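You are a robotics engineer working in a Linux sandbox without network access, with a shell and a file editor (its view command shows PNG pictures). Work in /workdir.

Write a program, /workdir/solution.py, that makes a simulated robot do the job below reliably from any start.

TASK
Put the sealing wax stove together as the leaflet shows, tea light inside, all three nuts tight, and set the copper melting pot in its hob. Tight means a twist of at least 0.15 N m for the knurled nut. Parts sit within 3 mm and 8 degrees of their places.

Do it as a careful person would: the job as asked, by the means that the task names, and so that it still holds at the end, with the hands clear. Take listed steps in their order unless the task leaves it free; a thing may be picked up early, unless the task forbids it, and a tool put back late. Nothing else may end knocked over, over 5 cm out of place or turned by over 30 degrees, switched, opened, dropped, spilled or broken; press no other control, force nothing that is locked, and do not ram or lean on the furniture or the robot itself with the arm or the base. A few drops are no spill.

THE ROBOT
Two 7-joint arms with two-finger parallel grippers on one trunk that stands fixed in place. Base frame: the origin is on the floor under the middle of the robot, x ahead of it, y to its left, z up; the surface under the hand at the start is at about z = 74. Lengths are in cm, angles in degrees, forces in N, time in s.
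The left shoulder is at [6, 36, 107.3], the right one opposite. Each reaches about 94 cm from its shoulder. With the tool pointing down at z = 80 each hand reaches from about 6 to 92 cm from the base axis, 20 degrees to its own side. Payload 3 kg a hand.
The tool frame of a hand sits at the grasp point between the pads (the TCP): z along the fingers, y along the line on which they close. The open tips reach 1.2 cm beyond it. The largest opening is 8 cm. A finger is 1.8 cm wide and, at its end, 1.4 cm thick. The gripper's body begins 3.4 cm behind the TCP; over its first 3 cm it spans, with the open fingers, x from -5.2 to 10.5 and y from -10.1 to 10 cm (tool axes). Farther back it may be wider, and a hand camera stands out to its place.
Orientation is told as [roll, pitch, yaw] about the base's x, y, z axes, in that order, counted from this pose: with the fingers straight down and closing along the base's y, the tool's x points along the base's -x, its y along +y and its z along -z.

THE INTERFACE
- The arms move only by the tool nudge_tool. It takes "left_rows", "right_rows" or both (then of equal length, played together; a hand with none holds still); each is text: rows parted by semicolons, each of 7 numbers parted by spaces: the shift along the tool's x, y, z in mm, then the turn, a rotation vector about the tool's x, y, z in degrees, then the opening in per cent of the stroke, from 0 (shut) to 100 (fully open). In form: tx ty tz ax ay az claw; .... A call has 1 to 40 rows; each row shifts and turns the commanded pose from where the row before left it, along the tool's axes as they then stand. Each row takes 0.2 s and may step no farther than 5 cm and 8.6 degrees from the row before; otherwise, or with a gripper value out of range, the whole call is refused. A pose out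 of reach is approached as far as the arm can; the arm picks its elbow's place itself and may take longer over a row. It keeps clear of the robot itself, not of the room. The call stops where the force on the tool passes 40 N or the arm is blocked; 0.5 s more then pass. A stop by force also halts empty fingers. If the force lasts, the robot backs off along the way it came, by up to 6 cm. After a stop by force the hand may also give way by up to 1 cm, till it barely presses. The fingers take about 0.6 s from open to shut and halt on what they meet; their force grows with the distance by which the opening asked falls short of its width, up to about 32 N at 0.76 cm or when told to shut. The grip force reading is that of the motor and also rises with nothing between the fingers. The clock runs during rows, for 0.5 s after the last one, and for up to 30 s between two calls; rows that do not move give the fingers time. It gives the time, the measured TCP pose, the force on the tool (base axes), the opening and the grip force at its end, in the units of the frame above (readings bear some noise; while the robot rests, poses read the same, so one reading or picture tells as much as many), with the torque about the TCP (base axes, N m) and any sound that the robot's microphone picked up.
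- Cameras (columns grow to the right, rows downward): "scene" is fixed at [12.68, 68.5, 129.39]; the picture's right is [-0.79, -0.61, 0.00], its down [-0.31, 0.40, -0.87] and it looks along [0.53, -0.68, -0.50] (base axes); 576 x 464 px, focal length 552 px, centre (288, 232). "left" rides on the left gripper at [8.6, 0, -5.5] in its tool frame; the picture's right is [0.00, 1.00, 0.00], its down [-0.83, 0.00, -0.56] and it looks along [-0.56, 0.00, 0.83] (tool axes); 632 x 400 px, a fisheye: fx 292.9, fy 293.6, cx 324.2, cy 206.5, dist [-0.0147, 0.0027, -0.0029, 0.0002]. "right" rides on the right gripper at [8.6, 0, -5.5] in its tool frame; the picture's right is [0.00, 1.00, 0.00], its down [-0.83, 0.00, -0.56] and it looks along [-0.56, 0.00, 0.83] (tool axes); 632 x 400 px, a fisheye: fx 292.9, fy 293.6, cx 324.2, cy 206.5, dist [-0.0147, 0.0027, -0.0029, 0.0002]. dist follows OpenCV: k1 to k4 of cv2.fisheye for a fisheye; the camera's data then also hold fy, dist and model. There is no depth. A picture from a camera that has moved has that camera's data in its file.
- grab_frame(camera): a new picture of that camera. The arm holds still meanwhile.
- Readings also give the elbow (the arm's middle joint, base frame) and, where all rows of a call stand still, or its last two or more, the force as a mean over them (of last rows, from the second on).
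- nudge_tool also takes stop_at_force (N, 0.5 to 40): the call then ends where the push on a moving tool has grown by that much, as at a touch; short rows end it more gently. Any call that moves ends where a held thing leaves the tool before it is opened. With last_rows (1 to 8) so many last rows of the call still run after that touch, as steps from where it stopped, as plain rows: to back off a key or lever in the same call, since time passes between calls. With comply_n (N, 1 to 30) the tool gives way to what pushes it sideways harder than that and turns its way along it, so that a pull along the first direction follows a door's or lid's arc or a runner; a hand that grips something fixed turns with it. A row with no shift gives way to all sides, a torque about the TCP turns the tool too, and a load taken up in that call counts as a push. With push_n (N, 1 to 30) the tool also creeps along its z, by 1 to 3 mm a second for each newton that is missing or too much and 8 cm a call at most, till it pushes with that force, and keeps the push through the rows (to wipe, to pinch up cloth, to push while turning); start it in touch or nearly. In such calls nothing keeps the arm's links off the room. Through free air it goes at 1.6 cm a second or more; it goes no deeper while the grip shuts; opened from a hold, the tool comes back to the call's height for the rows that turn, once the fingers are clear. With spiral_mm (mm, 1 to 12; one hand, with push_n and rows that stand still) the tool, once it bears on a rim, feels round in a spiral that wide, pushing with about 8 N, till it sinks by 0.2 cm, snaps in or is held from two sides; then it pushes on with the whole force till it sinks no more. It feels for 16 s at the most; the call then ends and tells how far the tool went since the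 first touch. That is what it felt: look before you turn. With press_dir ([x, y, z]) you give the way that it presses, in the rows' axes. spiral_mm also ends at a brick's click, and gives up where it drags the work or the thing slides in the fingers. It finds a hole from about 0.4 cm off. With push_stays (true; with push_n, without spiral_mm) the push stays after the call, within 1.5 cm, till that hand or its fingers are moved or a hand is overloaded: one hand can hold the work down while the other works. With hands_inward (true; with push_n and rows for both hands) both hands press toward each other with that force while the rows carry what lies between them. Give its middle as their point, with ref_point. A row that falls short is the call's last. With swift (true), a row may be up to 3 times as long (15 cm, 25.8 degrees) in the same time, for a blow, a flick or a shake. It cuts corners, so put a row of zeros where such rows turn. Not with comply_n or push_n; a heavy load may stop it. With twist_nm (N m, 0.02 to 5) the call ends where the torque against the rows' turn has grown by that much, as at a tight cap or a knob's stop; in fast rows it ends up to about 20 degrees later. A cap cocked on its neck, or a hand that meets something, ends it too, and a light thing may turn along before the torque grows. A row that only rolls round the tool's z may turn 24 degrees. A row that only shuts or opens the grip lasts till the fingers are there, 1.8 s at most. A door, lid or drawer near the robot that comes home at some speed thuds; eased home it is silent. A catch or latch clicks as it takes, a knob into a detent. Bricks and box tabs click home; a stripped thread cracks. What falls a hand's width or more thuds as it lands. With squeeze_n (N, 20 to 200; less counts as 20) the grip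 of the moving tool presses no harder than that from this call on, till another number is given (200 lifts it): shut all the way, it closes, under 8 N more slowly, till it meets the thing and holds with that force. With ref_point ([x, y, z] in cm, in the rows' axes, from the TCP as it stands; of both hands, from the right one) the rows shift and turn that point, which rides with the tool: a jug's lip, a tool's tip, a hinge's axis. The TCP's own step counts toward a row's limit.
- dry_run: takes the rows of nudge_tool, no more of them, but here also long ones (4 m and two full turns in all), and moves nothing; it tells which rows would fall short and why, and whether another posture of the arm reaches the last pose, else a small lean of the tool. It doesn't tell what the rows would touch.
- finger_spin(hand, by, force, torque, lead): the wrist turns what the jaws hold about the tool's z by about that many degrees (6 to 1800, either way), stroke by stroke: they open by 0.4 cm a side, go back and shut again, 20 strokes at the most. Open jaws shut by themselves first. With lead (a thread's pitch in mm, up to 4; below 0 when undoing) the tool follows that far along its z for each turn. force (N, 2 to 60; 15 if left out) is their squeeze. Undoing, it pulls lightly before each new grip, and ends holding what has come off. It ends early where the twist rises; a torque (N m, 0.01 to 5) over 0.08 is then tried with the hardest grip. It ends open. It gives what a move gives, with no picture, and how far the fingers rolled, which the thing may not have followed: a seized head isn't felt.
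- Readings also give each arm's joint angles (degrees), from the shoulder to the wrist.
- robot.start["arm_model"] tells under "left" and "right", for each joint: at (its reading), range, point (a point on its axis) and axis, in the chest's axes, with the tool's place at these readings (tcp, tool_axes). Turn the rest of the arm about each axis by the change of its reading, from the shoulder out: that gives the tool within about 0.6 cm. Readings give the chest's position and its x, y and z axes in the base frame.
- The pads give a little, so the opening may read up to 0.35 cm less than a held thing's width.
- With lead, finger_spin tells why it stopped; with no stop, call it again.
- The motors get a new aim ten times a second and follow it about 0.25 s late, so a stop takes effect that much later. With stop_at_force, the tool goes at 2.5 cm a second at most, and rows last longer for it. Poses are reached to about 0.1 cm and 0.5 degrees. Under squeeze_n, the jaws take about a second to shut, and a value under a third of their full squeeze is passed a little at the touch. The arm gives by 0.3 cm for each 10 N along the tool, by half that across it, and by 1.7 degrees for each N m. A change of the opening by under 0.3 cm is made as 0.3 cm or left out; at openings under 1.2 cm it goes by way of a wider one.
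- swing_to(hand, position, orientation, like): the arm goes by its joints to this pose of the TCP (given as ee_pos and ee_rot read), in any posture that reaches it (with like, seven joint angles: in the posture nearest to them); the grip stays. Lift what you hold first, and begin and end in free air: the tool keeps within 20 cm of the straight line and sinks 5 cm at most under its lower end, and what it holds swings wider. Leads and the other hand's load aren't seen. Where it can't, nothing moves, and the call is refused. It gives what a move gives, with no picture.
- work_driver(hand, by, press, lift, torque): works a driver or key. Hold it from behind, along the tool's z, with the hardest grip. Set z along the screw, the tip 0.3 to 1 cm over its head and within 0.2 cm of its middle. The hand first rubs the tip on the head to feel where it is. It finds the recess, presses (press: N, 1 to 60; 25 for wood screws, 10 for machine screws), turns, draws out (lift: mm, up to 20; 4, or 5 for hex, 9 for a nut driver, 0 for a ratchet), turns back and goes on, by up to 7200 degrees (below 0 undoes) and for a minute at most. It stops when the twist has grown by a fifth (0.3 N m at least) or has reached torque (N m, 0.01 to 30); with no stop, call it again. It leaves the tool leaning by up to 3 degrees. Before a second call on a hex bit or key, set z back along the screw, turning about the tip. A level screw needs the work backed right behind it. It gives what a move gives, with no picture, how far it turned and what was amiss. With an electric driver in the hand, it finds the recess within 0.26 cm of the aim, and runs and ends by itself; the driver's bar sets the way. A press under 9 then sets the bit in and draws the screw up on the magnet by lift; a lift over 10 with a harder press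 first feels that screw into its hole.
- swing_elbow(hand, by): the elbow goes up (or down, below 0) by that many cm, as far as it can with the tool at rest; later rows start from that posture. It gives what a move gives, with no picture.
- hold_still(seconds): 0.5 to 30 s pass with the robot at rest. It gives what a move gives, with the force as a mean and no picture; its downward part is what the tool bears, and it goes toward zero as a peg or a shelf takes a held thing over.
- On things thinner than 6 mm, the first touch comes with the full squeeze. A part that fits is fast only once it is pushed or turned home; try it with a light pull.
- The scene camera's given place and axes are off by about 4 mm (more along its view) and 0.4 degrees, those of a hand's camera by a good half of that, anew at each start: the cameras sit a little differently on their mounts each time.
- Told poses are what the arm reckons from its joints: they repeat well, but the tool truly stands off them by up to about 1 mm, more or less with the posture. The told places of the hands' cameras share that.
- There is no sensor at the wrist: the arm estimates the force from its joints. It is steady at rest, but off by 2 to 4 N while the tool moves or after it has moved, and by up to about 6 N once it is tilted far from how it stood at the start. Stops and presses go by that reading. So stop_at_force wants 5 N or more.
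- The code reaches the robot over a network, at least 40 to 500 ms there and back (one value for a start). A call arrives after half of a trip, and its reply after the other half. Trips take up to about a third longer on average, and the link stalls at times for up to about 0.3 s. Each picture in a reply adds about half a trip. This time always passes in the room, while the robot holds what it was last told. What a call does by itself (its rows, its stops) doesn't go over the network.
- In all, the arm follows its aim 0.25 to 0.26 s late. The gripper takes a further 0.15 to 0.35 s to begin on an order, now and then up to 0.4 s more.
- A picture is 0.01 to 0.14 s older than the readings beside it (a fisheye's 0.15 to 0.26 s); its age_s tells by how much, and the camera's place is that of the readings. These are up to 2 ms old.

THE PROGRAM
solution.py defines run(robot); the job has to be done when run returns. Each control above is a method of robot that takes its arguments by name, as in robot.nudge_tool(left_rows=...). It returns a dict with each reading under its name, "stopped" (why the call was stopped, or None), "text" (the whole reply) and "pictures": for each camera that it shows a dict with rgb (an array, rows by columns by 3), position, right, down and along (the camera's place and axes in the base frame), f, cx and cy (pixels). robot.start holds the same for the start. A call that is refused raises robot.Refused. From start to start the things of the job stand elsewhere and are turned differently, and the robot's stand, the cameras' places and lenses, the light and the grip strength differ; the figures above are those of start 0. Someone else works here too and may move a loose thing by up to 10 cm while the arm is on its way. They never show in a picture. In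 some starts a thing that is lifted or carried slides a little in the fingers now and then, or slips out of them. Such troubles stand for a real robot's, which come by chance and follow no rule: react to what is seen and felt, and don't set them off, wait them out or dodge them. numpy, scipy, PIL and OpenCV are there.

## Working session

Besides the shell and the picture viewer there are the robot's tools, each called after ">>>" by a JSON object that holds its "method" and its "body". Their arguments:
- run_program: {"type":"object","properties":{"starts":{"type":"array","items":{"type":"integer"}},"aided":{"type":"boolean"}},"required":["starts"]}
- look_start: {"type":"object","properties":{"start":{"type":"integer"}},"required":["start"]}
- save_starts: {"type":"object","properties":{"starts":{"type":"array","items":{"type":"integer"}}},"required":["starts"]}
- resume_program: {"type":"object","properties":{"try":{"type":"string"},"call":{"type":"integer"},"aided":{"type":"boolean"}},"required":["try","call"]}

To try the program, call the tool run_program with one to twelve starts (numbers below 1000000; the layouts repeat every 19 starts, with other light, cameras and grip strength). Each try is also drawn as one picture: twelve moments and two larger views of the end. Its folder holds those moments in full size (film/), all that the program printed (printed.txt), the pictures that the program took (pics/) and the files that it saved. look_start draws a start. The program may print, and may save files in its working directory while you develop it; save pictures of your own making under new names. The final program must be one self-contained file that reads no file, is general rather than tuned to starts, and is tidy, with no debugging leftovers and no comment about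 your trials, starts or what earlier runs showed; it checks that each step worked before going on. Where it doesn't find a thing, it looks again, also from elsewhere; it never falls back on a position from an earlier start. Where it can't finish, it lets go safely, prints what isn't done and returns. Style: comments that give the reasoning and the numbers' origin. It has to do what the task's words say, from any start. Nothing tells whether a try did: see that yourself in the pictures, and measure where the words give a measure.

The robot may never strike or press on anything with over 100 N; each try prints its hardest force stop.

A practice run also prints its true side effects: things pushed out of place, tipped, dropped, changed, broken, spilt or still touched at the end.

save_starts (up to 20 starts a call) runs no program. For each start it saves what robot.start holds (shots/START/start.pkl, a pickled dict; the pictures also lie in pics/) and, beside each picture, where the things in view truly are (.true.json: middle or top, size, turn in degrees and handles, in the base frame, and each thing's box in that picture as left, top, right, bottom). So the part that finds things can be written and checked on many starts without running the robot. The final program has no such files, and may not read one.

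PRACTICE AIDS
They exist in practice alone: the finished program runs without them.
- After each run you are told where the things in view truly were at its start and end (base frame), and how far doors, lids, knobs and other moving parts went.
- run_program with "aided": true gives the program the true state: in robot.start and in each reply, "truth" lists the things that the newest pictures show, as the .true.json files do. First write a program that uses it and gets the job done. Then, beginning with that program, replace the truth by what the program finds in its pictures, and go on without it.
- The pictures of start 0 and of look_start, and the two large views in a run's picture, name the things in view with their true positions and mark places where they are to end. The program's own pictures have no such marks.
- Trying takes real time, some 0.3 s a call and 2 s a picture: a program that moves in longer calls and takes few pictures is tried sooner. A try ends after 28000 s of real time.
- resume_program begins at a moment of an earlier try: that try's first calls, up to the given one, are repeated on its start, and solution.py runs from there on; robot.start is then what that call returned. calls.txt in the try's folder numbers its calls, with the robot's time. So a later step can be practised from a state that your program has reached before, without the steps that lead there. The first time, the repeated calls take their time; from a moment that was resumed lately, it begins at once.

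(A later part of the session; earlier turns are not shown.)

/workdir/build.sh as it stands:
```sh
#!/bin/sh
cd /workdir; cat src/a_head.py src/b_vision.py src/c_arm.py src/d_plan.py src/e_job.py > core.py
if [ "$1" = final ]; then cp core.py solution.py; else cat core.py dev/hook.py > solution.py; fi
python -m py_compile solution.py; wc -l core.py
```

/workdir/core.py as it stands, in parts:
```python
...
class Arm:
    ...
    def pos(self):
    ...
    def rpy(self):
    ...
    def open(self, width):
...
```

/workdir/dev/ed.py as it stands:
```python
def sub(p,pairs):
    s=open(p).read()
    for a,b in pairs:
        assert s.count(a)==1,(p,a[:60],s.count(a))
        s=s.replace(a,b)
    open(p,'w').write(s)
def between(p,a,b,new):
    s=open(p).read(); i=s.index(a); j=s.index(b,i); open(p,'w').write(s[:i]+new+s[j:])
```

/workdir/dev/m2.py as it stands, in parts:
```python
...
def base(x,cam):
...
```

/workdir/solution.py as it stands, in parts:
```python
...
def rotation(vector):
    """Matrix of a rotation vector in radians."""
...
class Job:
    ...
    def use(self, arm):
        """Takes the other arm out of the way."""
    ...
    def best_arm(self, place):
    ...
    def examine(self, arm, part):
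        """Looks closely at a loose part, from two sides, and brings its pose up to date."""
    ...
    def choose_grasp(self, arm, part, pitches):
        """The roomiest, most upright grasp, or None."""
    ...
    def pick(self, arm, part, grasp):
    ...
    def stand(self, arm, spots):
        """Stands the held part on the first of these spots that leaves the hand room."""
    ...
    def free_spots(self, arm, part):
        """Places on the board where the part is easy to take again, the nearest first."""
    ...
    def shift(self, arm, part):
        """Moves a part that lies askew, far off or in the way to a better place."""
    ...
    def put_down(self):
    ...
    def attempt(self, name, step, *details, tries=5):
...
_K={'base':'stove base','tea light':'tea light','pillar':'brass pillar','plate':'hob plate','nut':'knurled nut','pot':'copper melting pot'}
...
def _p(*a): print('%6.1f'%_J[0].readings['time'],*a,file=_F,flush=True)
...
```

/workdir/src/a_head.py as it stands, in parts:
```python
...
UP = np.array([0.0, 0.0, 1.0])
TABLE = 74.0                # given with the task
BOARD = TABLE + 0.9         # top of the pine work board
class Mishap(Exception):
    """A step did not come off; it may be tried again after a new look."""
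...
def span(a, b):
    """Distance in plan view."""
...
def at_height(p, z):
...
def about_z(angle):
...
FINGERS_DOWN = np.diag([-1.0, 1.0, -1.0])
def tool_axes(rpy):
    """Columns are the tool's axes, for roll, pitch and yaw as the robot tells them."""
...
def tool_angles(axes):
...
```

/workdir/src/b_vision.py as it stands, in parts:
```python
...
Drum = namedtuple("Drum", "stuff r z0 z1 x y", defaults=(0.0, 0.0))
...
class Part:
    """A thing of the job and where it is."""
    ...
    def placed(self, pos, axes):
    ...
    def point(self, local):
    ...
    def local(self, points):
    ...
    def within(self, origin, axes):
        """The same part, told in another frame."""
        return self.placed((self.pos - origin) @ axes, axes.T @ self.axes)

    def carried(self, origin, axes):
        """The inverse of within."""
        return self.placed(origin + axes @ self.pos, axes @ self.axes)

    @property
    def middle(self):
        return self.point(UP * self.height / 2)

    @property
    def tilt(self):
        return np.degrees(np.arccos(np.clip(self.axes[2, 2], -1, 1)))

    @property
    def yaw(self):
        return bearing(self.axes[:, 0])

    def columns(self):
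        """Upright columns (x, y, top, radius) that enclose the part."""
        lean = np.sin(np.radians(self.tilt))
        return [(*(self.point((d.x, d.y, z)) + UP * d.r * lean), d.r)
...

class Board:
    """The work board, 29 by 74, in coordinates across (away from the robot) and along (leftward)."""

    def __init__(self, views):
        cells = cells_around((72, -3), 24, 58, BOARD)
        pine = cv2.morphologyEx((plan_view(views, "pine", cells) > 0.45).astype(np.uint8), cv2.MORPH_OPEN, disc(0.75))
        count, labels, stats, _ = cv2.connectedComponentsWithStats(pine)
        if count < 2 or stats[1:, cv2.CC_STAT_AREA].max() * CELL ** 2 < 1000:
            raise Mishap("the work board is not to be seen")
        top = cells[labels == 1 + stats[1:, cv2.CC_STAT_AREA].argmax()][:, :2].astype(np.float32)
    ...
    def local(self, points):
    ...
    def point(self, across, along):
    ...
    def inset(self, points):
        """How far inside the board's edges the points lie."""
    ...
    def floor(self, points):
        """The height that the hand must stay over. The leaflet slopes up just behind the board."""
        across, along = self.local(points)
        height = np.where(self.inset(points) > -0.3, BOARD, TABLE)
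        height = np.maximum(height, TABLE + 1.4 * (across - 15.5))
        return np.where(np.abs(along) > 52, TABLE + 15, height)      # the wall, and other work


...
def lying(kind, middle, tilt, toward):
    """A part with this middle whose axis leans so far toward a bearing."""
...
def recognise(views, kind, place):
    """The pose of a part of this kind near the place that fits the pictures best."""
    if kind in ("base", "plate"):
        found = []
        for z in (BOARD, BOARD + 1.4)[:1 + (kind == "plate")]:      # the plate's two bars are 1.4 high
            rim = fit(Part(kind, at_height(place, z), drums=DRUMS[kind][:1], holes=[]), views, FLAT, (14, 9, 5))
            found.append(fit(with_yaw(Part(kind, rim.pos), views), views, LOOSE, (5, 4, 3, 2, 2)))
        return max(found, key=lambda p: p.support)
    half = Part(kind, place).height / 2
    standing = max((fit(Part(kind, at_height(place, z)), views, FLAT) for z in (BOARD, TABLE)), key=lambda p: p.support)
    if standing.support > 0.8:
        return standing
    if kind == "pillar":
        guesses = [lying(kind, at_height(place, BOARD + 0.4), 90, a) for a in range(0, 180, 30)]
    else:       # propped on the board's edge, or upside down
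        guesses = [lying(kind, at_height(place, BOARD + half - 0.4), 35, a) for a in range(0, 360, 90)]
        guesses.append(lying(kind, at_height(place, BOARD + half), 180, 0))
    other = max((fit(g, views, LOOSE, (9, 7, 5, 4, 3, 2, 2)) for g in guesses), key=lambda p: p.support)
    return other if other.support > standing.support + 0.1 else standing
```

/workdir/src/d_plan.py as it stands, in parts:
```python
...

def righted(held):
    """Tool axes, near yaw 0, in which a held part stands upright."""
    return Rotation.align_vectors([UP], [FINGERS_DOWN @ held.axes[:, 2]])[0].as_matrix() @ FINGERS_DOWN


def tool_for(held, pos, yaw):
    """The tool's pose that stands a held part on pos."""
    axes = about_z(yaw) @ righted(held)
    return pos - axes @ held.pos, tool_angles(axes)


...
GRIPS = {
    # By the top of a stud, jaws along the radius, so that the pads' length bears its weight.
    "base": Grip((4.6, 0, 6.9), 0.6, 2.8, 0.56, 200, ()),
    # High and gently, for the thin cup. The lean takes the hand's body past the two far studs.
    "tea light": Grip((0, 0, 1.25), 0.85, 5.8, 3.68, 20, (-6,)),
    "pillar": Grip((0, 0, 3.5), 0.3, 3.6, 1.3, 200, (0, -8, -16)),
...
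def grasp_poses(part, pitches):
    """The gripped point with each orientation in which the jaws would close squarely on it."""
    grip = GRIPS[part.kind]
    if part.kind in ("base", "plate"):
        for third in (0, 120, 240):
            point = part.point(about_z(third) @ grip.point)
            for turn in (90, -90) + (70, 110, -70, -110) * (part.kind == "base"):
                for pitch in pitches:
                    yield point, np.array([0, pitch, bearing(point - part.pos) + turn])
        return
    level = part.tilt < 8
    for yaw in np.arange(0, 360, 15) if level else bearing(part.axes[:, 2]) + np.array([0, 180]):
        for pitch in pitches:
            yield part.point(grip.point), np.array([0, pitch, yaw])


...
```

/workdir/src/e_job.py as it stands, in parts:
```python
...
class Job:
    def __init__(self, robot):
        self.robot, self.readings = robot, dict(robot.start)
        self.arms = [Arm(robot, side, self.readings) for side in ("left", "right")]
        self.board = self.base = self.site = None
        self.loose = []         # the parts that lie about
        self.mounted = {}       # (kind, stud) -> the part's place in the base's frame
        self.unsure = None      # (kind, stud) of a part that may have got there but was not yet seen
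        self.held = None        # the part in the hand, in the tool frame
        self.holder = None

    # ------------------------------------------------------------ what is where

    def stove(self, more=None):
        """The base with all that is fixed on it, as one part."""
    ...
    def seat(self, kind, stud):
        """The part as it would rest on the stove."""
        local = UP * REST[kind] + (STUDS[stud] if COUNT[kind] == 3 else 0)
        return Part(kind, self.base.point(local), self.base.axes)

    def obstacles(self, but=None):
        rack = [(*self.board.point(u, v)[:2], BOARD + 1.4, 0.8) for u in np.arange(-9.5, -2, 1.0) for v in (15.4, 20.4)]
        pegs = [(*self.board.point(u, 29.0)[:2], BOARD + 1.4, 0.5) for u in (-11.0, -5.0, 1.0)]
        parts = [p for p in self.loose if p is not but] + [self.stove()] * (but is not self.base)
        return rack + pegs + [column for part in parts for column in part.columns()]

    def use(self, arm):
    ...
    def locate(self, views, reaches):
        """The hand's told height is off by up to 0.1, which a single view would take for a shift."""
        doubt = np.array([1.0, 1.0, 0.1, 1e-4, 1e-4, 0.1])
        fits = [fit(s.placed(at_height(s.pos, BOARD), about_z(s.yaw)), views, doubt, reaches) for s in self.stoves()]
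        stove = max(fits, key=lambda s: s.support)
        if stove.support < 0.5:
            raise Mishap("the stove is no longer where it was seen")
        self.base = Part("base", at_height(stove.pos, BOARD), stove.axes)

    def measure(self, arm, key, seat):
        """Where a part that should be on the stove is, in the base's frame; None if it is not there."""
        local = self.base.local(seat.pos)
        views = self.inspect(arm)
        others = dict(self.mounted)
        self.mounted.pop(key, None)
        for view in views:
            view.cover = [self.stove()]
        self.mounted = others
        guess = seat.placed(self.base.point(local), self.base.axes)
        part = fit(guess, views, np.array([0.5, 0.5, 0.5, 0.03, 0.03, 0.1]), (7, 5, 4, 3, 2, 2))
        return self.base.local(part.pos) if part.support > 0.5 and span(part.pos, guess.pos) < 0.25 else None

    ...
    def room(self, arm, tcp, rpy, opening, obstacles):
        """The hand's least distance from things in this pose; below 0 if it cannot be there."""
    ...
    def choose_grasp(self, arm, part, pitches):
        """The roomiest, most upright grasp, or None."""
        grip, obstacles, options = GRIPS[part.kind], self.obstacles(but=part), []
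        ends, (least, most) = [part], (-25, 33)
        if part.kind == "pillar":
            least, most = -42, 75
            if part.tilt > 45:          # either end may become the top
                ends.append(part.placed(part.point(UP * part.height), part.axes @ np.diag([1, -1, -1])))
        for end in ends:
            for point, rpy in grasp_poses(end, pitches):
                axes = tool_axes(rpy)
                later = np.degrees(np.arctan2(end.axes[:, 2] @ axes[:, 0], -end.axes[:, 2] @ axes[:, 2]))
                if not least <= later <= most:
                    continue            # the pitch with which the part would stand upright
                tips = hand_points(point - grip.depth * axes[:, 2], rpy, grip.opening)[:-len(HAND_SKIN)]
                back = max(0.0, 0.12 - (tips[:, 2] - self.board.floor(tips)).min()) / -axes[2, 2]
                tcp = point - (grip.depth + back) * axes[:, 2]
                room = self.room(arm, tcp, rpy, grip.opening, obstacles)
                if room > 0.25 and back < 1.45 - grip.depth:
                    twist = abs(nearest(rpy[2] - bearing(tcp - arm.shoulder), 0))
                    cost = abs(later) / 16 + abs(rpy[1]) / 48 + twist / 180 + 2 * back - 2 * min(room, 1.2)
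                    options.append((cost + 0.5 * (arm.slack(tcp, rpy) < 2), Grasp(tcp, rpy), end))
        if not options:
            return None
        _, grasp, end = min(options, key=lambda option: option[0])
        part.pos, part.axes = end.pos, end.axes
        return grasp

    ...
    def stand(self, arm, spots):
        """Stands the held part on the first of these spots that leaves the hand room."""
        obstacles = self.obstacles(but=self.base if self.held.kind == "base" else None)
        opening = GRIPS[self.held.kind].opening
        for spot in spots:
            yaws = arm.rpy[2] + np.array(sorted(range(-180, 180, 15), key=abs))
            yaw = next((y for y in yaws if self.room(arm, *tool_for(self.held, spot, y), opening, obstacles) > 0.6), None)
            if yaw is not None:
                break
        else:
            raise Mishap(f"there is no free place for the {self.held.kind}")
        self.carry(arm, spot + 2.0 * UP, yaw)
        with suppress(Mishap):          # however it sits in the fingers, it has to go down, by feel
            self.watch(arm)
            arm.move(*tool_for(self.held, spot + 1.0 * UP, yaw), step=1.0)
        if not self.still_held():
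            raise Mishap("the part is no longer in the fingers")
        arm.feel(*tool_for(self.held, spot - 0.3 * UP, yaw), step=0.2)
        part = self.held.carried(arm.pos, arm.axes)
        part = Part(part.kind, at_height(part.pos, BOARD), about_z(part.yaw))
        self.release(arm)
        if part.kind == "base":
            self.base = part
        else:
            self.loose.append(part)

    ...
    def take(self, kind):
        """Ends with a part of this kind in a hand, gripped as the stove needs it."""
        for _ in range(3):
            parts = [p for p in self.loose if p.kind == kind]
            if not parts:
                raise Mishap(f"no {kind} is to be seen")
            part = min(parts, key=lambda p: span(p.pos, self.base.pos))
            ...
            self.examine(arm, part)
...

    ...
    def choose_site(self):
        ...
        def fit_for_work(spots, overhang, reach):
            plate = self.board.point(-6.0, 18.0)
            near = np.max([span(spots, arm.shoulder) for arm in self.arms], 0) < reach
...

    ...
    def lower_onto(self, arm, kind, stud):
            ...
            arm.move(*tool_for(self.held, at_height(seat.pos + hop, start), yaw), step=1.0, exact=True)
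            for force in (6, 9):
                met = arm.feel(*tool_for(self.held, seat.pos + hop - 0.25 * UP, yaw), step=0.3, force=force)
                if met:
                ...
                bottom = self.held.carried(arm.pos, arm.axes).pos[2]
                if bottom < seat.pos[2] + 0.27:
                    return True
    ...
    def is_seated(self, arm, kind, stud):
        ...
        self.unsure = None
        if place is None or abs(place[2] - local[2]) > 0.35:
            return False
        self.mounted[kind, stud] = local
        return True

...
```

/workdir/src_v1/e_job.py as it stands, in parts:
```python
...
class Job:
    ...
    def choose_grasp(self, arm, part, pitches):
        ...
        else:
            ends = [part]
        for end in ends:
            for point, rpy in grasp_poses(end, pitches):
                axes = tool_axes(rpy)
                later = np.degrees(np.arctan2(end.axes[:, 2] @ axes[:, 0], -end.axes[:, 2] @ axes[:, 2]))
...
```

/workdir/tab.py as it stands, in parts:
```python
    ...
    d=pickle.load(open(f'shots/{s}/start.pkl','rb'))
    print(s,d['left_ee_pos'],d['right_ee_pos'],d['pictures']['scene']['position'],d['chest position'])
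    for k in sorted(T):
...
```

```bash
cd /workdir && cp -r src src_v2 && cat > /tmp/e.py <<'EOF'
exec(open('dev/ed.py').read())
sub('src/b_vision.py',[
('''    @property
    def tilt(self):''','''    @property
    def foot(self):
        """The point under its middle that is level with its lowest edge."""
        lean = np.sin(np.radians(self.tilt))
        return at_height(self.middle, min(self.point(UP * z)[2] - d.r * lean for d in self.drums for z in (d.z0, d.z1)))

    @property
    def tilt(self):'''),
('''        """The height that the hand must stay over. The leaflet slopes up just behind the board."""
        across, along = self.local(points)
        height = np.where(self.inset(points) > -0.3, BOARD, TABLE)
        height = np.maximum(height, TABLE + 1.4 * (across - 15.5))
        return np.where(np.abs(along) > 52, TABLE + 15, height)      # the wall, and other work
''','''        """The height that the hand must stay over."""
        across, along = self.local(points)
        height = np.where(self.inset(points) > -0.3, BOARD, TABLE)
        bars = (np.abs(np.abs(along - RACK[1]) - 2.5) < 0.7) & (np.abs(across - RACK[0]) < 4.3)
        height = np.where(bars, BOARD + RACK_HEIGHT, height)
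        height = np.maximum(height, TABLE + 1.4 * (across - 15.5))  # the leaflet slopes up behind the board
        return np.where(np.abs(along) > 52, TABLE + 15, height)     # the wall, and other work

    def fittings(self):
        """The bars and pegs as columns. The bars' tops are left to floor, so that tips may end just over them."""
        bars = [(*self.point(RACK[0] + u, RACK[1] + v)[:2], BOARD + RACK_HEIGHT - 0.2, 0.4)
                for u in np.arange(-3.5, 3.6, 0.7) for v in (-2.5, 2.5)]
        return bars + [(*self.point(u, 29.0)[:2], BOARD + 1.4, 0.5) for u in (-11.0, -5.0, 1.0)]
'''),
('''class Board:
''','''# The plate comes on two bars that are part of the board: 8 long, 0.8 wide and 5 apart.
RACK, RACK_HEIGHT = (-5.9, 18.0), 1.4


class Board:
'''),
('''        for z in (BOARD, BOARD + 1.4)[:1 + (kind == "plate")]:      # the plate's two bars are 1.4 high
''','''        for z in (BOARD, BOARD + RACK_HEIGHT)[:1 + (kind == "plate")]:
'''),
('''    else:       # propped on the board's edge, or upside down
        guesses = [lying(kind, at_height(place, BOARD + half - 0.4), 35, a) for a in range(0, 360, 90)]
''','''    else:       # propped on the board's edge, on its side, or upside down
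        guesses = [lying(kind, at_height(place, BOARD + half - 0.4), 35, a) for a in range(0, 360, 90)]
        guesses += [lying(kind, at_height(place, BOARD + standing.radius), 90, a) for a in range(0, 360, 45)]
'''),
])
sub('src/d_plan.py',[
('''def righted(held):
    """Tool axes, near yaw 0, in which a held part stands upright."""
    return Rotation.align_vectors([UP], [FINGERS_DOWN @ held.axes[:, 2]])[0].as_matrix() @ FINGERS_DOWN


def tool_for(held, pos, yaw):
    """The tool's pose that stands a held part on pos."""
    axes = about_z(yaw) @ righted(held)
    return pos - axes @ held.pos, tool_angles(axes)
''','''def upright_pitch(held):
    """The pitch with which the hand can put a held part down, and how far the part then still leans.

    Beyond these pitches the camera or the hand's body would touch the board first. A pillar is
    held higher up than the other parts, which leaves more room.
    """
    axis = held.axes[:, 2]
    wanted = np.degrees(np.arctan2(axis[0], -axis[2]))
    pitch = np.clip(wanted, *((-42, 75) if held.kind == "pillar" else (-25, 48)))
    return pitch, abs(wanted - pitch)


def righted(held):
    """Tool axes, near yaw 0, in which a held part stands as upright as it can."""
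    pitch, lean = upright_pitch(held)
    if lean:
        return tool_axes((0, pitch, 0))
    return Rotation.align_vectors([UP], [FINGERS_DOWN @ held.axes[:, 2]])[0].as_matrix() @ FINGERS_DOWN


def tool_for(held, pos, yaw):
    """The tool's pose that stands a held part on pos."""
    axes = about_z(yaw) @ righted(held)
    return pos - held.carried(np.zeros(3), axes).foot, tool_angles(axes)
'''),
('''    level = part.tilt < 8
''','''    level = not 8 < part.tilt < 172
'''),
])
sub('src/e_job.py',[
('''        return Part(kind, self.base.point(local), self.base.axes)

    def obstacles(self, but=None):
        rack = [(*self.board.point(u, v)[:2], BOARD + 1.4, 0.8) for u in np.arange(-9.5, -2, 1.0) for v in (15.4, 20.4)]
        pegs = [(*self.board.point(u, 29.0)[:2], BOARD + 1.4, 0.5) for u in (-11.0, -5.0, 1.0)]
        parts = [p for p in self.loose if p is not but] + [self.stove()] * (but is not self.base)
        return rack + pegs + [column for part in parts for column in part.columns()]
''','''        # Against the dark base a tea light shows its cup's lip rather than the edge of its wax.
        drums = [Drum("wax", 1.9, 0, 1.6)] if kind == "tea light" else None
        return Part(kind, self.base.point(local), self.base.axes, drums)

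    def obstacles(self, but=None):
        parts = [p for p in self.loose if p is not but] + [self.stove()] * (but is not self.base)
        return self.board.fittings() + [column for part in parts for column in part.columns()]
'''),
('if stove.support < 0.5:','if stove.support < 0.4:'),
('span(part.pos, guess.pos) < 0.25 else None','span(part.pos, guess.pos) < 0.33 else None'),
('''        ends, (least, most) = [part], (-25, 33)
        if part.kind == "pillar":
            least, most = -42, 75
            if part.tilt > 45:          # either end may become the top
                ends.append(part.placed(part.point(UP * part.height), part.axes @ np.diag([1, -1, -1])))
''','''        ends = [part]
        if part.kind == "pillar" and part.tilt > 45:        # either end may become the top
            ends.append(part.placed(part.point(UP * part.height), part.axes @ np.diag([1, -1, -1])))
'''),
('''                later = np.degrees(np.arctan2(end.axes[:, 2] @ axes[:, 0], -end.axes[:, 2] @ axes[:, 2]))
                if not least <= later <= most:
                    continue            # the pitch with which the part would stand upright
''','''                later, lean = upright_pitch(end.within(point, axes))
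                # A squat part drops onto its foot or its side from 20 degrees off, so one that
                # lies upside down is stood up in two goes.
                if lean > 0 and (part.kind == "pillar" or min(lean, abs(lean - 90)) > 23):
                    continue
'''),
('''cost = abs(later) / 16 + abs(rpy[1]) / 48''','''cost = (abs(later) + 3 * lean) / 16 + abs(rpy[1]) / 48'''),
('''        opening = GRIPS[self.held.kind].opening
        for spot in spots:
            yaws = arm.rpy[2] + np.array(sorted(range(-180, 180, 15), key=abs))
            yaw = next((y for y in yaws if self.room(arm, *tool_for(self.held, spot, y), opening, obstacles) > 0.6), None)
            if yaw is not None:
                break
        else:
            raise Mishap(f"there is no free place for the {self.held.kind}")
''','''        opening = GRIPS[self.held.kind].opening

        def roomy(spot, yaw):
            poses = [tool_for(self.held, spot, yaw)]
            if upright_pitch(self.held)[1] > 45:        # it has to be taken again from the other side
                poses.append((spot + 1.6 * UP, np.array([0, -24, yaw + 180 * (poses[0][1][1] < 0)])))
            return all(self.room(arm, *pose, opening, obstacles) > 0.6 for pose in poses)

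        yaws = arm.rpy[2] + np.array(sorted(range(-180, 180, 15), key=abs))
        spot, yaw = next(((s, y) for s in spots for y in yaws if roomy(s, y)), (None, None))
        if spot is None:
            raise Mishap(f"there is no free place for the {self.held.kind}")
'''),
('part = Part(part.kind, at_height(part.pos, BOARD), about_z(part.yaw))','part = Part(part.kind, at_height(part.middle, BOARD), about_z(part.yaw))'),
('''        for _ in range(3):
            parts = [p for p in self.loose if p.kind == kind]''','''        for _ in range(5):
            parts = [p for p in self.loose if p.kind == kind]'''),
('plate = self.board.point(-6.0, 18.0)','plate = self.board.point(*RACK)'),
('''            for force in (6, 9):
''','''            for force, short in ((6, 0.15), (9, 0.27)):
'''),
('if bottom < seat.pos[2] + 0.27:','if bottom < seat.pos[2] + short:'),
('''        self.unsure = None
        if place is None or abs(place[2] - local[2]) > 0.35:
            return False
        self.mounted[kind, stud] = local
''','''        if place is None or abs(place[2] - local[2]) > 0.35:
            return False
        self.mounted[kind, stud], self.unsure = local, None
'''),
])
EOF
python /tmp/e.py && ./build.sh && python dev/t6.py 2>&1 | cut -c1-200
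```

```text
1439 core.py
0 [70.93  0.23] BASE [  0. -23.] | shift tea light t25 [-24. 360.] 181 | nut p-16 | r70/60/-62 | r79/100/-62 | l80/-90/-62 4s
1 [66.5   1.46] clear nut [ 0 30] | BASE [-8. 41.] | l70/-80/-62 | r70/110/-62 | l80/-110/-62 4s
2 [65.5  5.6] pillar p-8 | nut p-8 | l80/-70/-62 | r80/110/-62 | l80/-120/-62 4s
3 [ 61.8 -11.6] BASE [ 0. 18.] | l80/-50/-62 | r70/100/-62 | l80/-100/-62 4s
4 [61.5 -6. ] BASE [ 0. 38.] | shift nut t49 [ 48. 180.] 493 | l80/-90/-62 | r80/100/-62 | l80/-140/-62 4s
5 [71.  0.] BASE [ 0. -9.] | r79/130/-62 | l80/-110/-62 | r80/70/-62 3s
6 [63.5  8.4] r80/140/-62 | l80/-100/-62 | r80/90/-62 4s
7 [67.2  4. ] pillar p-8 | nut p-16 | l80/-150/-62 | l79/-100/-62 | r80/100/-62 4s
8 [61.5 -1. ] BASE [ 0. 19.] | l70/-100/-62 | r70/100/-62 | r70/120/-62 4s
9 [67.18 -1.03] BASE [  0. -61.] | pillar p-8 | r70/60/-62 | r80/100/-62 | l80/-80/-62 4s
10 [ 60.73 -14.34] BASE [ 0. 17.] | r80/110/-62 | l70/-110/-62 | r70/80/-62 4s
11 [62.2 -5.5] clear pillar [ 0 30] | BASE [ 0. 35.] | l80/-140/-62 | l80/-90/-62 | r79/100/-62 4s
12 [67.3  0. ] clear pillar [ 0 30] | BASE [  0. -35.] | shift nut t49 [ 48. 180.] 299 | shift nut t49 [ 48. 180.] 311 | l80/-120/-62 | r80/70/-62 | r80/130/-62 4s
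13 [61.65 -0.02] BASE [ 0. 30.] | l69/-100/-62 | l70/-50/-62 | r70/100/-62 4s
14 [ 61.38 -12.22] BASE [ 0. 24.] | nut p-8 | l80/-50/-62 | r80/80/-62 | l79/-100/-62 4s
15 [61.46 -7.92] BASE [  0. -27.] | shift tea light t27 [-24. 360.] 131 | nut p-16 | l80/-110/-62 | r80/80/-62 | r80/120/-62 3s
16 [61.5 -1. ] BASE [ 0. 32.] | r80/100/-62 | l70/-100/-62 | l70/-50/-62 3s
17 [ 61.5 -10.5] clear nut [ 0 45] | BASE [ 0. 36.] | r80/120/-62 | l80/-110/-62 | l70/-80/-62 4s
18 [61.6 -8. ] BASE [ 0. 16.] | pillar p-8 | shift nut t34 [-24. 360.] 190 | r80/130/-62 | l70/-120/-62 | l70/-60/-62 3s
```

```bash
cd /workdir && cat > dev/mess.py <<'EOF'

# ======== development only: lays parts down badly on purpose, to practise standing them up
def _flip(p):
    c=p.point(UP*GRIPS[p.kind].point[2] if p.kind=='nut' else UP*p.height/2); ax=p.axes@np.diag([1,-1,-1])
    p.pos=c-ax@(UP*(GRIPS[p.kind].point[2] if p.kind=='nut' else p.height/2)); p.axes=ax
def _mess(job,kind,goes):
    part=min([p for p in job.loose if p.kind==kind],key=lambda p:span(p.pos,np.array([62,0,0.])))
    for go in range(goes):
        arm=job.best_arm(part.middle); job.examine(arm,part)
        if kind=='pillar':
            g=job.choose_grasp(arm,part,(0,-8,-16)); sp=job.free_spots(arm,part); job.pick(arm,part,g)
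            true=job.held; c=true.point(UP*3.5); ax=rotation([0,np.radians(-65),0])@true.axes
            if upright_pitch(true.placed(c,ax))[0]<0: ax=rotation([0,np.radians(65),0])@true.axes
            fake=true.placed(c-ax@(UP*1.9),ax); job.held=fake
            w=Job.watch; Job.watch=lambda s,a:None
            try: job.stand(arm,[s for s in sp if span(np.array(job.obstacles()),s).min()>6.5])
            finally: Job.watch=w
        else:
            if kind!='plate': _flip(part)
            w=Job.watch; Job.watch=lambda s,a:None
            try: job.shift(arm,part)
            finally: Job.watch=w
        part=job.loose[-1]
def _run(robot):
    job=Job(robot); job.attempt('base',job.set_base)
    for kind,goes in _PLAN(robot):
        _p('#### mess',kind,goes,'call',robot.n)
        try: _mess(job,kind,goes)
        except Mishap as m: print('mess failed',kind,m)
        _p('#### mend',kind,'call',robot.n)
        try:
            job.attempt('look',job.recover)
            _p('truth',[(t['name'],t['centre'],t['tilt']) for t in _T[0] if t['name']==_K[kind]])
            for _ in range(3):
                if any(p.tilt>8 for p in job.loose): job.attempt('stand up',job.set_base); job.attempt('look',job.recover)
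            job.attempt('take',job.take,kind); job.put_down()
        except (GiveUp,Mishap) as m: print('mend failed',kind,m)
    job.use(None)
def _PLAN(robot):
    k=int(round(robot.start['left_ee_pos'][0]*100))%2
    return [('nut',2),('pillar',1),('plate',1),('pot',2),('tea light',2)]
EOF
./build.sh && cat dev/mess.py >> solution.py && python -m py_compile solution.py
```

```text
1439 core.py
```

>>> {"method": "run_program", "body": {"starts": [2,6,7,13], "aided": true}}

```text
start 2: the program ran to its end; ended at 1058 s after 500 calls; force stops 0; side effects: none; picture: runs/019_start2/film.png
truly, at the start (base frame, cm): stove base middle [65.5, 5.6, 79.0], turned 50.0 degrees; tea light middle [71.7, -30.3, 75.7], turned 9.0 degrees; brass pillar middle [57.6, 30.2, 76.3], turned -99.0 degrees; brass pillar middle [81.6, 5.7, 77.2], turned -96.0 degrees; brass pillar middle [68.1, 40.2, 77.2], turned 103.0 degrees; hob plate middle [68.0, 22.0, 76.5], turned -90.0 degrees; copper melting pot middle [78.0, -16.7, 76.2], turned 76.0 degrees; knurled nut middle [82.6, -10.3, 75.6], turned -81.0 degrees; knurled nut middle [81.0, -22.7, 75.6], turned -136.0 degrees; knurled nut middle [67.4, -17.3, 75.6], turned -147.0 degrees
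truly, at the end (base frame, cm): stove base middle [65.5, 5.6, 79.0], turned 50.0 degrees; tea light middle [71.7, -30.3, 75.7], turned 9.0 degrees; brass pillar middle [57.6, 30.2, 76.3], turned -99.0 degrees; brass pillar middle [62.3, -6.4, 75.5], turned 135.0 degrees; brass pillar middle [68.1, 40.2, 77.2], turned 103.0 degrees; hob plate middle [80.6, 22.0, 75.1], turned -90.0 degrees; copper melting pot middle [78.8, -19.6, 76.2], turned -151.0 degrees; knurled nut middle [76.7, -9.9, 75.6], turned -126.0 degrees; knurled nut middle [81.1, -22.7, 75.6], turned -136.0 degrees; knurled nut middle [66.7, -25.7, 75.6], turned -173.0 degrees
look: the nut has been moved
mess failed pillar the hand did not get to its place
take: the pillar is no longer where it was seen
take: the pillar is no longer where it was seen
take: the pillar is no longer where it was seen
take: the pillar has been moved
take: the pillar is no longer where it was seen
mend failed pillar take
look: the pillar is no longer where it was seen
look: the pillar is no longer where it was seen
look: the pillar is no longer where it was seen
look: the pillar is no longer where it was seen
look: the pillar is no longer where it was seen
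mend failed plate look
mess failed pot the pot is no longer where it was seen
look: the pillar is no longer where it was seen
look: the pillar is no longer where it was seen
look: the pillar is no longer where it was seen
look: the pillar is no longer where it was seen
look: the pillar is no longer where it was seen
mend failed pot look
mess failed tea light the tea light cannot be gripped where it lies
look: the pillar cannot be gripped where it lies
look: the pillar is no longer where it was seen
look: the pillar is no longer where it was seen
look: the pillar is no longer where it was seen
look: the pillar is no longer where it was seen
mend failed tea light look

start 6: the program ran to its end; ended at 825 s after 405 calls; force stops 0; side effects: none; picture: runs/019_start6/film.png
truly, at the start (base frame, cm): stove base middle [63.5, 8.4, 79.0], turned -92.0 degrees; tea light middle [68.0, -23.9, 75.7], turned -24.0 degrees; brass pillar middle [79.8, 24.1, 77.2], turned -164.0 degrees; brass pillar middle [75.2, 5.0, 77.2], turned -119.0 degrees; brass pillar middle [51.6, 5.4, 76.3], turned -150.0 degrees; hob plate middle [65.0, 26.3, 76.5], turned -92.0 degrees; copper melting pot middle [75.2, -16.5, 76.2], turned -13.0 degrees; knurled nut middle [67.2, -6.5, 75.6], turned 39.0 degrees; knurled nut middle [55.3, -17.5, 75.6], turned 52.0 degrees; knurled nut middle [58.2, -27.3, 75.6], turned 62.0 degrees; stove work board middle [70.3, 8.1, 75.1], turned -92.0 degrees
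truly, at the end (base frame, cm): stove base middle [63.5, 8.4, 79.0], turned -92.0 degrees; tea light middle [67.8, -23.8, 75.7], turned -24.0 degrees; brass pillar middle [79.8, 24.1, 77.2], turned -164.0 degrees; brass pillar middle [75.2, 5.0, 77.2], turned -119.0 degrees; brass pillar middle [64.9, 26.8, 77.2], turned -160.0 degrees; hob plate middle [65.0, 26.3, 76.5], turned -92.0 degrees; copper melting pot middle [75.1, -17.0, 76.2], turned -13.0 degrees; knurled nut middle [67.5, -6.9, 75.6], turned 7.0 degrees; knurled nut middle [55.3, -17.5, 75.6], turned 52.0 degrees; knurled nut middle [58.2, -27.3, 75.6], turned 62.0 degrees; stove work board middle [70.3, 8.1, 75.1], turned -92.0 degrees
mess failed pillar there is no free place for the pillar
look: there is no free place for the pillar
look: there is no free place for the pillar
look: there is no free place for the pillar
look: there is no free place for the pillar
look: there is no free place for the pillar
mend failed pillar look
mess failed plate the fingers met something on their way down to the plate
take: the fingers met something on their way down to the plate
take: the fingers met something on their way down to the plate
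take: the fingers met something on their way down to the plate
take: the fingers met something on their way down to the plate
take: the fingers met something on their way down to the plate
mend failed plate take
mess failed pot the pot has been moved
mess failed tea light the tea light cannot be gripped where it lies

start 7: the program ran to its end; ended at 822 s after 370 calls; force stops 0; side effects: none; picture: runs/019_start7/film.png
truly, at the start (base frame, cm): stove base middle [67.2, 4.0, 79.0], turned -90.0 degrees; tea light middle [59.8, -12.7, 75.7], turned 153.0 degrees; brass pillar middle [84.1, 11.9, 77.2], turned 110.0 degrees; brass pillar middle [58.6, 29.4, 76.3], turned 156.0 degrees; brass pillar middle [78.5, 32.5, 77.2], turned -105.0 degrees; hob plate middle [68.0, 22.0, 76.5], turned -90.0 degrees; copper melting pot middle [80.3, -25.2, 76.2], turned 61.0 degrees; knurled nut middle [71.0, -5.8, 75.6], turned 65.0 degrees; knurled nut middle [70.9, -27.9, 75.6], turned -168.0 degrees; knurled nut middle [82.5, -18.9, 75.6], turned 117.0 degrees; stove work board middle [74.0, 4.0, 75.1], turned -90.0 degrees
truly, at the end (base frame, cm): stove base middle [67.2, 4.0, 79.0], turned -90.0 degrees; tea light middle [62.8, -13.0, 75.7], turned 152.0 degrees; brass pillar middle [68.5, 21.7, 76.6], turned -2.0 degrees; brass pillar middle [58.6, 29.4, 76.3], turned 156.0 degrees; brass pillar middle [78.5, 32.5, 77.2], turned -105.0 degrees; hob plate middle [68.3, 21.8, 76.5], turned -92.0 degrees; copper melting pot middle [80.8, -25.0, 76.2], turned 60.0 degrees; knurled nut middle [62.2, -30.2, 75.6], turned -42.0 degrees; knurled nut middle [70.9, -27.9, 75.6], turned -168.0 degrees; knurled nut middle [79.8, -18.9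, 75.6], turned 132.0 degrees
mess failed nut the hand did not get to its place
mess failed pillar there is no free place for the pillar
look: there is no free place for the pillar
look: there is no free place for the pillar
look: there is no free place for the pillar
look: there is no free place for the pillar
look: there is no free place for the pillar
mend failed pillar look
mess failed plate the fingers met something on their way down to the plate
take: the fingers met something on their way down to the plate
take: the fingers met something on their way down to the plate
take: the fingers met something on their way down to the plate
take: the fingers met something on their way down to the plate
take: the fingers met something on their way down to the plate
mend failed plate take
mess failed pot the pot has been moved
mess failed tea light the tea light cannot be gripped where it lies

start 13: the program ran to its end; ended at 779 s after 426 calls; force stops 0; side effects: none; picture: runs/019_start13/film.png
truly, at the start (base frame, cm): stove base middle [60.1, -0.8, 79.0], turned -30.0 degrees; tea light middle [59.0, -29.5, 75.7], turned -137.0 degrees; brass pillar middle [76.9, 18.4, 77.2], turned -31.0 degrees; brass pillar middle [71.8, 26.8, 77.2], turned 29.0 degrees; brass pillar middle [58.4, 33.4, 77.2], turned 4.0 degrees; hob plate middle [62.8, 20.0, 76.5], turned -89.0 degrees; copper melting pot middle [74.6, -30.1, 76.2], turned -49.0 degrees; knurled nut middle [72.7, -9.0, 75.6], turned 53.0 degrees; knurled nut middle [73.1, -17.1, 75.6], turned 12.0 degrees; knurled nut middle [67.5, -29.9, 75.6], turned -99.0 degrees; stove work board middle [69.1, 2.1, 75.1], turned -89.0 degrees
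truly, at the end (base frame, cm): stove base middle [61.3, -0.1, 79.0], turned -31.0 degrees; tea light middle [59.3, -29.0, 75.7], turned -137.0 degrees; brass pillar middle [62.3, 20.4, 77.2], turned -81.0 degrees; brass pillar middle [71.8, 26.8, 77.2], turned 29.0 degrees; brass pillar middle [58.4, 33.5, 77.2], turned 4.0 degrees; hob plate middle [62.8, 20.0, 76.5], turned -89.0 degrees; copper melting pot middle [74.5, -29.7, 76.2], turned -44.0 degrees; knurled nut middle [57.3, -23.7, 75.6], turned -135.0 degrees; knurled nut middle [73.2, -16.8, 75.6], turned 12.0 degrees; knurled nut middle [67.5, -29.9, 75.6], turned -99.0 degrees
mess failed nut the hand did not get to its place
mess failed pillar there is no free place for the pillar
look: there is no free place for the pillar
look: there is no free place for the pillar
look: there is no free place for the pillar
look: there is no free place for the pillar
look: there is no free place for the pillar
mend failed pillar look
mess failed plate the fingers met something on their way down to the plate
take: the fingers met something on their way down to the plate
take: the fingers met something on their way down to the plate
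take: the fingers met something on their way down to the plate
take: the fingers met something on their way down to the plate
take: the fingers met something on their way down to the plate
mend failed plate take
mess failed pot the part slipped out of the fingers
mess failed tea light the tea light cannot be gripped where it lies
```

```bash
cd /workdir; sed -n '/#### mess nut/,/#### mess plate/p' runs/019_start2/trace.txt | cut -c1-260 | head -90
```

```text
  50.8 #### mess nut 2 call 39
  50.8   elbow right [30.31, -23.4, 125.21]
  74.9  examine right nut [ 67.4  -17.27  74.9 ] err [-0.    0.03  0.  ] tilt 0/0
  74.9  pick nut [ 67.18 -16.45  76.56] [  0  48 105]
  87.7  picked, hover support 0.94
  94.3   #56 STOP row 8 (right hand): fo 
  96.5   feel True left 0.32 [-1.1 -0.3  1. ] [ 0.09 -0.45 -0.08]
  99.4  stood at [ 68.05 -17.37  79.67]
 106.4  examine right nut [ 66.87 -17.08  76.18] err [-0.03  0.03  0.05] tilt 92/90
 106.4  pick nut [ 67.19 -17.38  76.56] [  0.    48.   136.07]
 120.6  picked, hover support 0.59
 131.0   feel False left 0.24 [0.8 1.2 3.9] [ 0.07 -0.14  0.01]
 134.3  stood at [ 67.58 -18.15  78.6 ]
 134.3 #### mend nut call 76
 134.3 == look call 76
 144.5 survey pla(68,22|0.81) tea(72,-30|0.96) pot(78,-17|0.92) nut(68,-18|0.87 t177) nut(81,-23|0.78) nut(82,-10|0.77) pil(57,30|0.78) pil(81,6|0.78) pil(68,40|0.83)
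 144.5  site [65.38  5.61 74.9 ] base [65.38  5.61 74.9 ]
 166.0  examine right nut [ 67.84 -18.08  76.27] err [ 0.03  0.02 -0.03] tilt 179/180
 166.0  pick nut [ 67.32 -18.21  76.55] [  0 -24  15]
 169.3 !! MISHAP in pick the nut has been moved pic 28 call 92 [(array([ 56.02,  36.04, 102.  ]), array([ 0. ,  0. , -0.1]), 7.99), (array([ 67.33, -18.2 ,  82.02]), array([  0.1, -24.1,  14.9]), 4.35)]
 179.0 survey pla(68,22|0.81) tea(72,-30|0.82) pot(78,-17|0.81) nut(66,-26|0.77 t13) nut(82,-10|0.65) nut(81,-23|0.64) pil(81,6|0.78) pil(57,30|0.62) pil(68,41|0.53)
 179.0  site [65.38  5.71 74.9 ] base [65.38  5.71 74.9 ]
 199.5  examine right nut [ 66.6  -25.77  76.3 ] err [-0.01  0.02  0.  ] tilt 179/180
 199.5  pick nut [ 66.09 -25.91  76.55] [  0 -24  15]
 209.8  picked, hover support 0.86
 214.9  watch pic 36 op 2.31  err [0.05 0.1  0.02] tilt 108/108
 216.0   #117 STOP row 8 (right hand): fo 
 218.4   feel True left 0.39 [-0.4 -0.5 -1.3] [-0.19 -0.11  0.22]
 221.3  stood at [ 66.62 -25.24  79.62]
 232.9 survey pla(68,22|0.86) tea(72,-30|0.84) pot(78,-17|0.86) nut(67,-25|0.75 t90) nut(81,-23|0.69) nut(82,-10|0.64) pil(82,6|0.80) pil(57,30|0.64) pil(68,40|0.56)
 232.9  site [65.41  5.7  74.9 ] base [65.41  5.7  74.9 ]
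 255.8  examine right nut [ 67.06 -24.96  76.13] err [-0.02  0.04 -0.05] tilt 89/90
 255.8  pick nut [ 67.09 -26.08  76.66] [  0.   -24.    91.78]
 265.3  picked, hover support 0.85
 270.5  watch pic 44 op 2.35  err [-0.04  0.01 -0.04] tilt 16/18
 271.6   #144 STOP row 8 (right hand): fo 
 273.9   feel True left 0.30 [-1.6 -0.9 -0.5] [-0.34 -0.26  0.3 ]
 276.7  stood at [ 66.74 -25.6   78.86]
 276.7 truth [('knurled nut', [82.6, -10.3, 75.6], 0), ('knurled nut', [81.0, -22.7, 75.6], 0), ('knurled nut', [66.7, -26.0, 77.8], 18)]
 276.7 == take call 146
 283.3  examine right nut [ 82.58 -10.25  74.9 ] err [-0.02  0.05 -0.  ] tilt 0/0
 283.3  pick nut [ 82.5  -10.27  76.39] [ 0 -8 15]
 294.2  picked, hover support 0.92
 298.7  watch pic 48 op 2.38  err [ 0.01  0.03 -0.02] tilt 0/0
 301.9   feel False left 0.32 [-2.3 -0.4  3.5] [-0.01 -0.08  0.12]
 305.3  stood at [76.57 -9.96 78.53]
 305.3 #### mess pillar 1 call 165
 315.6  examine left pillar [81.64  5.63 74.9 ] err [ 0.04 -0.07 -0.  ] tilt 0/0
 315.6  pick pillar [81.6   5.65 78.7 ] [  0  -8 330]
 324.8  picked, hover support 0.95
 324.8   #178 ['left hand out of reach, approached as far as the arm can: row 8 (row 8: the arm is stretched; short by 0.5 cm and 4.0 degrees)']
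 327.6   #179 ['left hand out of reach, approached as far as the arm can: row 2 (row 2: the arm is stretched; short by 1.2 cm and 8.0 degrees)']
 328.6   #180 ['left hand out of reach, approached as far as the arm can: row 2 (row 2: the arm is stretched; short by 0.6 cm and 4.0 degrees)']
 329.6 !! MISHAP in move the hand did not get to its place pic 51 call 180 [(array([76.05,  2.04, 86.27]), array([  0. ,  10.5, -68.8]), 1.29), (array([ 56.07, -36.09, 101.95]), array([-0.1,  0. ,  0.2]), 3.57)]
 329.6 #### mend pillar call 180
 329.6 == look call 180
 340.8 survey pla(68,22|0.85) tea(72,-30|0.91) pot(78,-17|0.86) nut(77,-10|0.85) nut(67,-26|0.82) nut(81,-23|0.76) pil(57,30|0.78) pil(68,40|0.77)
 361.9 !! MISHAP in watch the pillar is not in the fingers as it should be pic 56 call 193 [(array([61.46, -7.22, 78.91]), array([   0.3,   57.1, -134.9]), 1.29), (array([ 55.93, -35.99, 101.94]), array([ 0.2, -0.1, -0.1]), 7.99)]
 361.9   #194 STOP row 13 (left hand): fo 
 365.1   feel True left 0.43 [1.5 0.4 1. ] [ 0.23  0.53 -0.14]
 368.0  stood at [61.51 -7.23 79.54]
 368.0  site [65.39  5.68 74.9 ] base [65.39  5.68 74.9 ]
 368.0 truth [('brass pillar', [57.6, 30.2, 76.3], 0), ('brass pillar', [62.4, -6.2, 78.3], 65), ('brass pillar', [68.1, 40.2, 77.2], 0)]
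 368.0 == take call 196
 376.5   elbow right [21.91, -19.58, 130.68]
 380.5 !! MISHAP in examine the pillar is no longer where it was seen pic 58 call 202 [(array([ 55.86,  35.9 , 102.13]), array([ 0.2, -0.1,  0.1]), 2.48), (array([61.55, -7.39, 88.03]), array([ 0. , -0.1, 67.4]), 7.99)]
 389.4 survey pla(68,22|0.83) tea(72,-30|0.94) pot(78,-17|0.91) nut(77,-10|0.90) nut(67,-26|0.84) nut(81,-23|0.78) pil(57,30|0.80) pil(60,-8|0.89 t90) pil(68,40|0.80)
 389.4  site [65.32  5.61 74.9 ] base [65.32  5.61 74.9 ]
 411.5 !! MISHAP in examine the pillar is no longer where it was seen pic 64 call 215 [(array([ 55.94,  36.03, 102.11]), array([ 0.4, -0.1,  0.1]), 7.99), (array([61.93, -6.9 , 88.  ]), array([-0.1,  0.2, 67.7]), 7.99)]
 420.7 survey pla(68,22|0.82) tea(72,-30|0.96) pot(78,-17|0.90) nut(77,-10|0.85) nut(67,-26|0.84) nut(81,-23|0.78) pil(60,-8|0.85 t90) pil(58,30|0.77) pil(68,40|0.74)
 420.7  site [65.35  5.6  74.9 ] base [65.35  5.6  74.9 ]
 441.2 !! MISHAP in examine the pillar is no longer where it was seen pic 70 call 228 [(array([ 55.96,  36.09, 101.99]), array([ 0.2, -0.1,  0.1]), 7.99), (array([61.96, -6.86, 88.11]), array([-0.1,  0.1, 67.6]), 7.99)]
 450.2 survey pla(68,22|0.86) tea(72,-30|0.96) pot(78,-17|0.92) nut(77,-10|0.87) nut(67,-26|0.87) nut(81,-23|0.76) pil(61,-8|0.87 t90) pil(58,30|0.71) pil(68,40|0.69)
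 450.2  site [65.36  5.64 74.9 ] base [65.36  5.64 74.9 ]
 473.4  examine right pillar [60.25 -8.41 75.65] err [-0.42 -0.38  0.14] tilt 90/90
 473.4  pick pillar [60.74 -7.92 76.55] [  0.   -24.    45.08]
 476.4 !! MISHAP in pick the pillar has been moved pic 77 call 243 [(array([ 56.06,  36.02, 102.  ]), array([-0.2,  0.2, -0.2]), 7.99), (array([60.76, -7.9 , 82.02]), array([ -0.2, -24. ,  44.9]), 3.64)]
 486.5 survey pla(68,22|0.79) tea(72,-30|0.86) pot(78,-17|0.92) nut(77,-10|0.90) nut(81,-23|0.80) pil(60,-8|0.89 t90) nut(67,-26|0.83) pil(58,30|0.84) pil(68,40|0.78)
 486.5  site [65.39  5.6  74.9 ] base [65.39  5.6  74.9 ]
 505.4 !! MISHAP in examine the pillar is no longer where it was seen pic 83 call 257 [(array([ 56.1 ,  35.99, 101.98]), array([ 0. , -0.2,  0.1]), 7.99), (array([62.05, -6.83, 88.04]), array([-0.1,  0.1, 67.9]), 7.96)]
 505.4 #### mess plate 1 call 257
```

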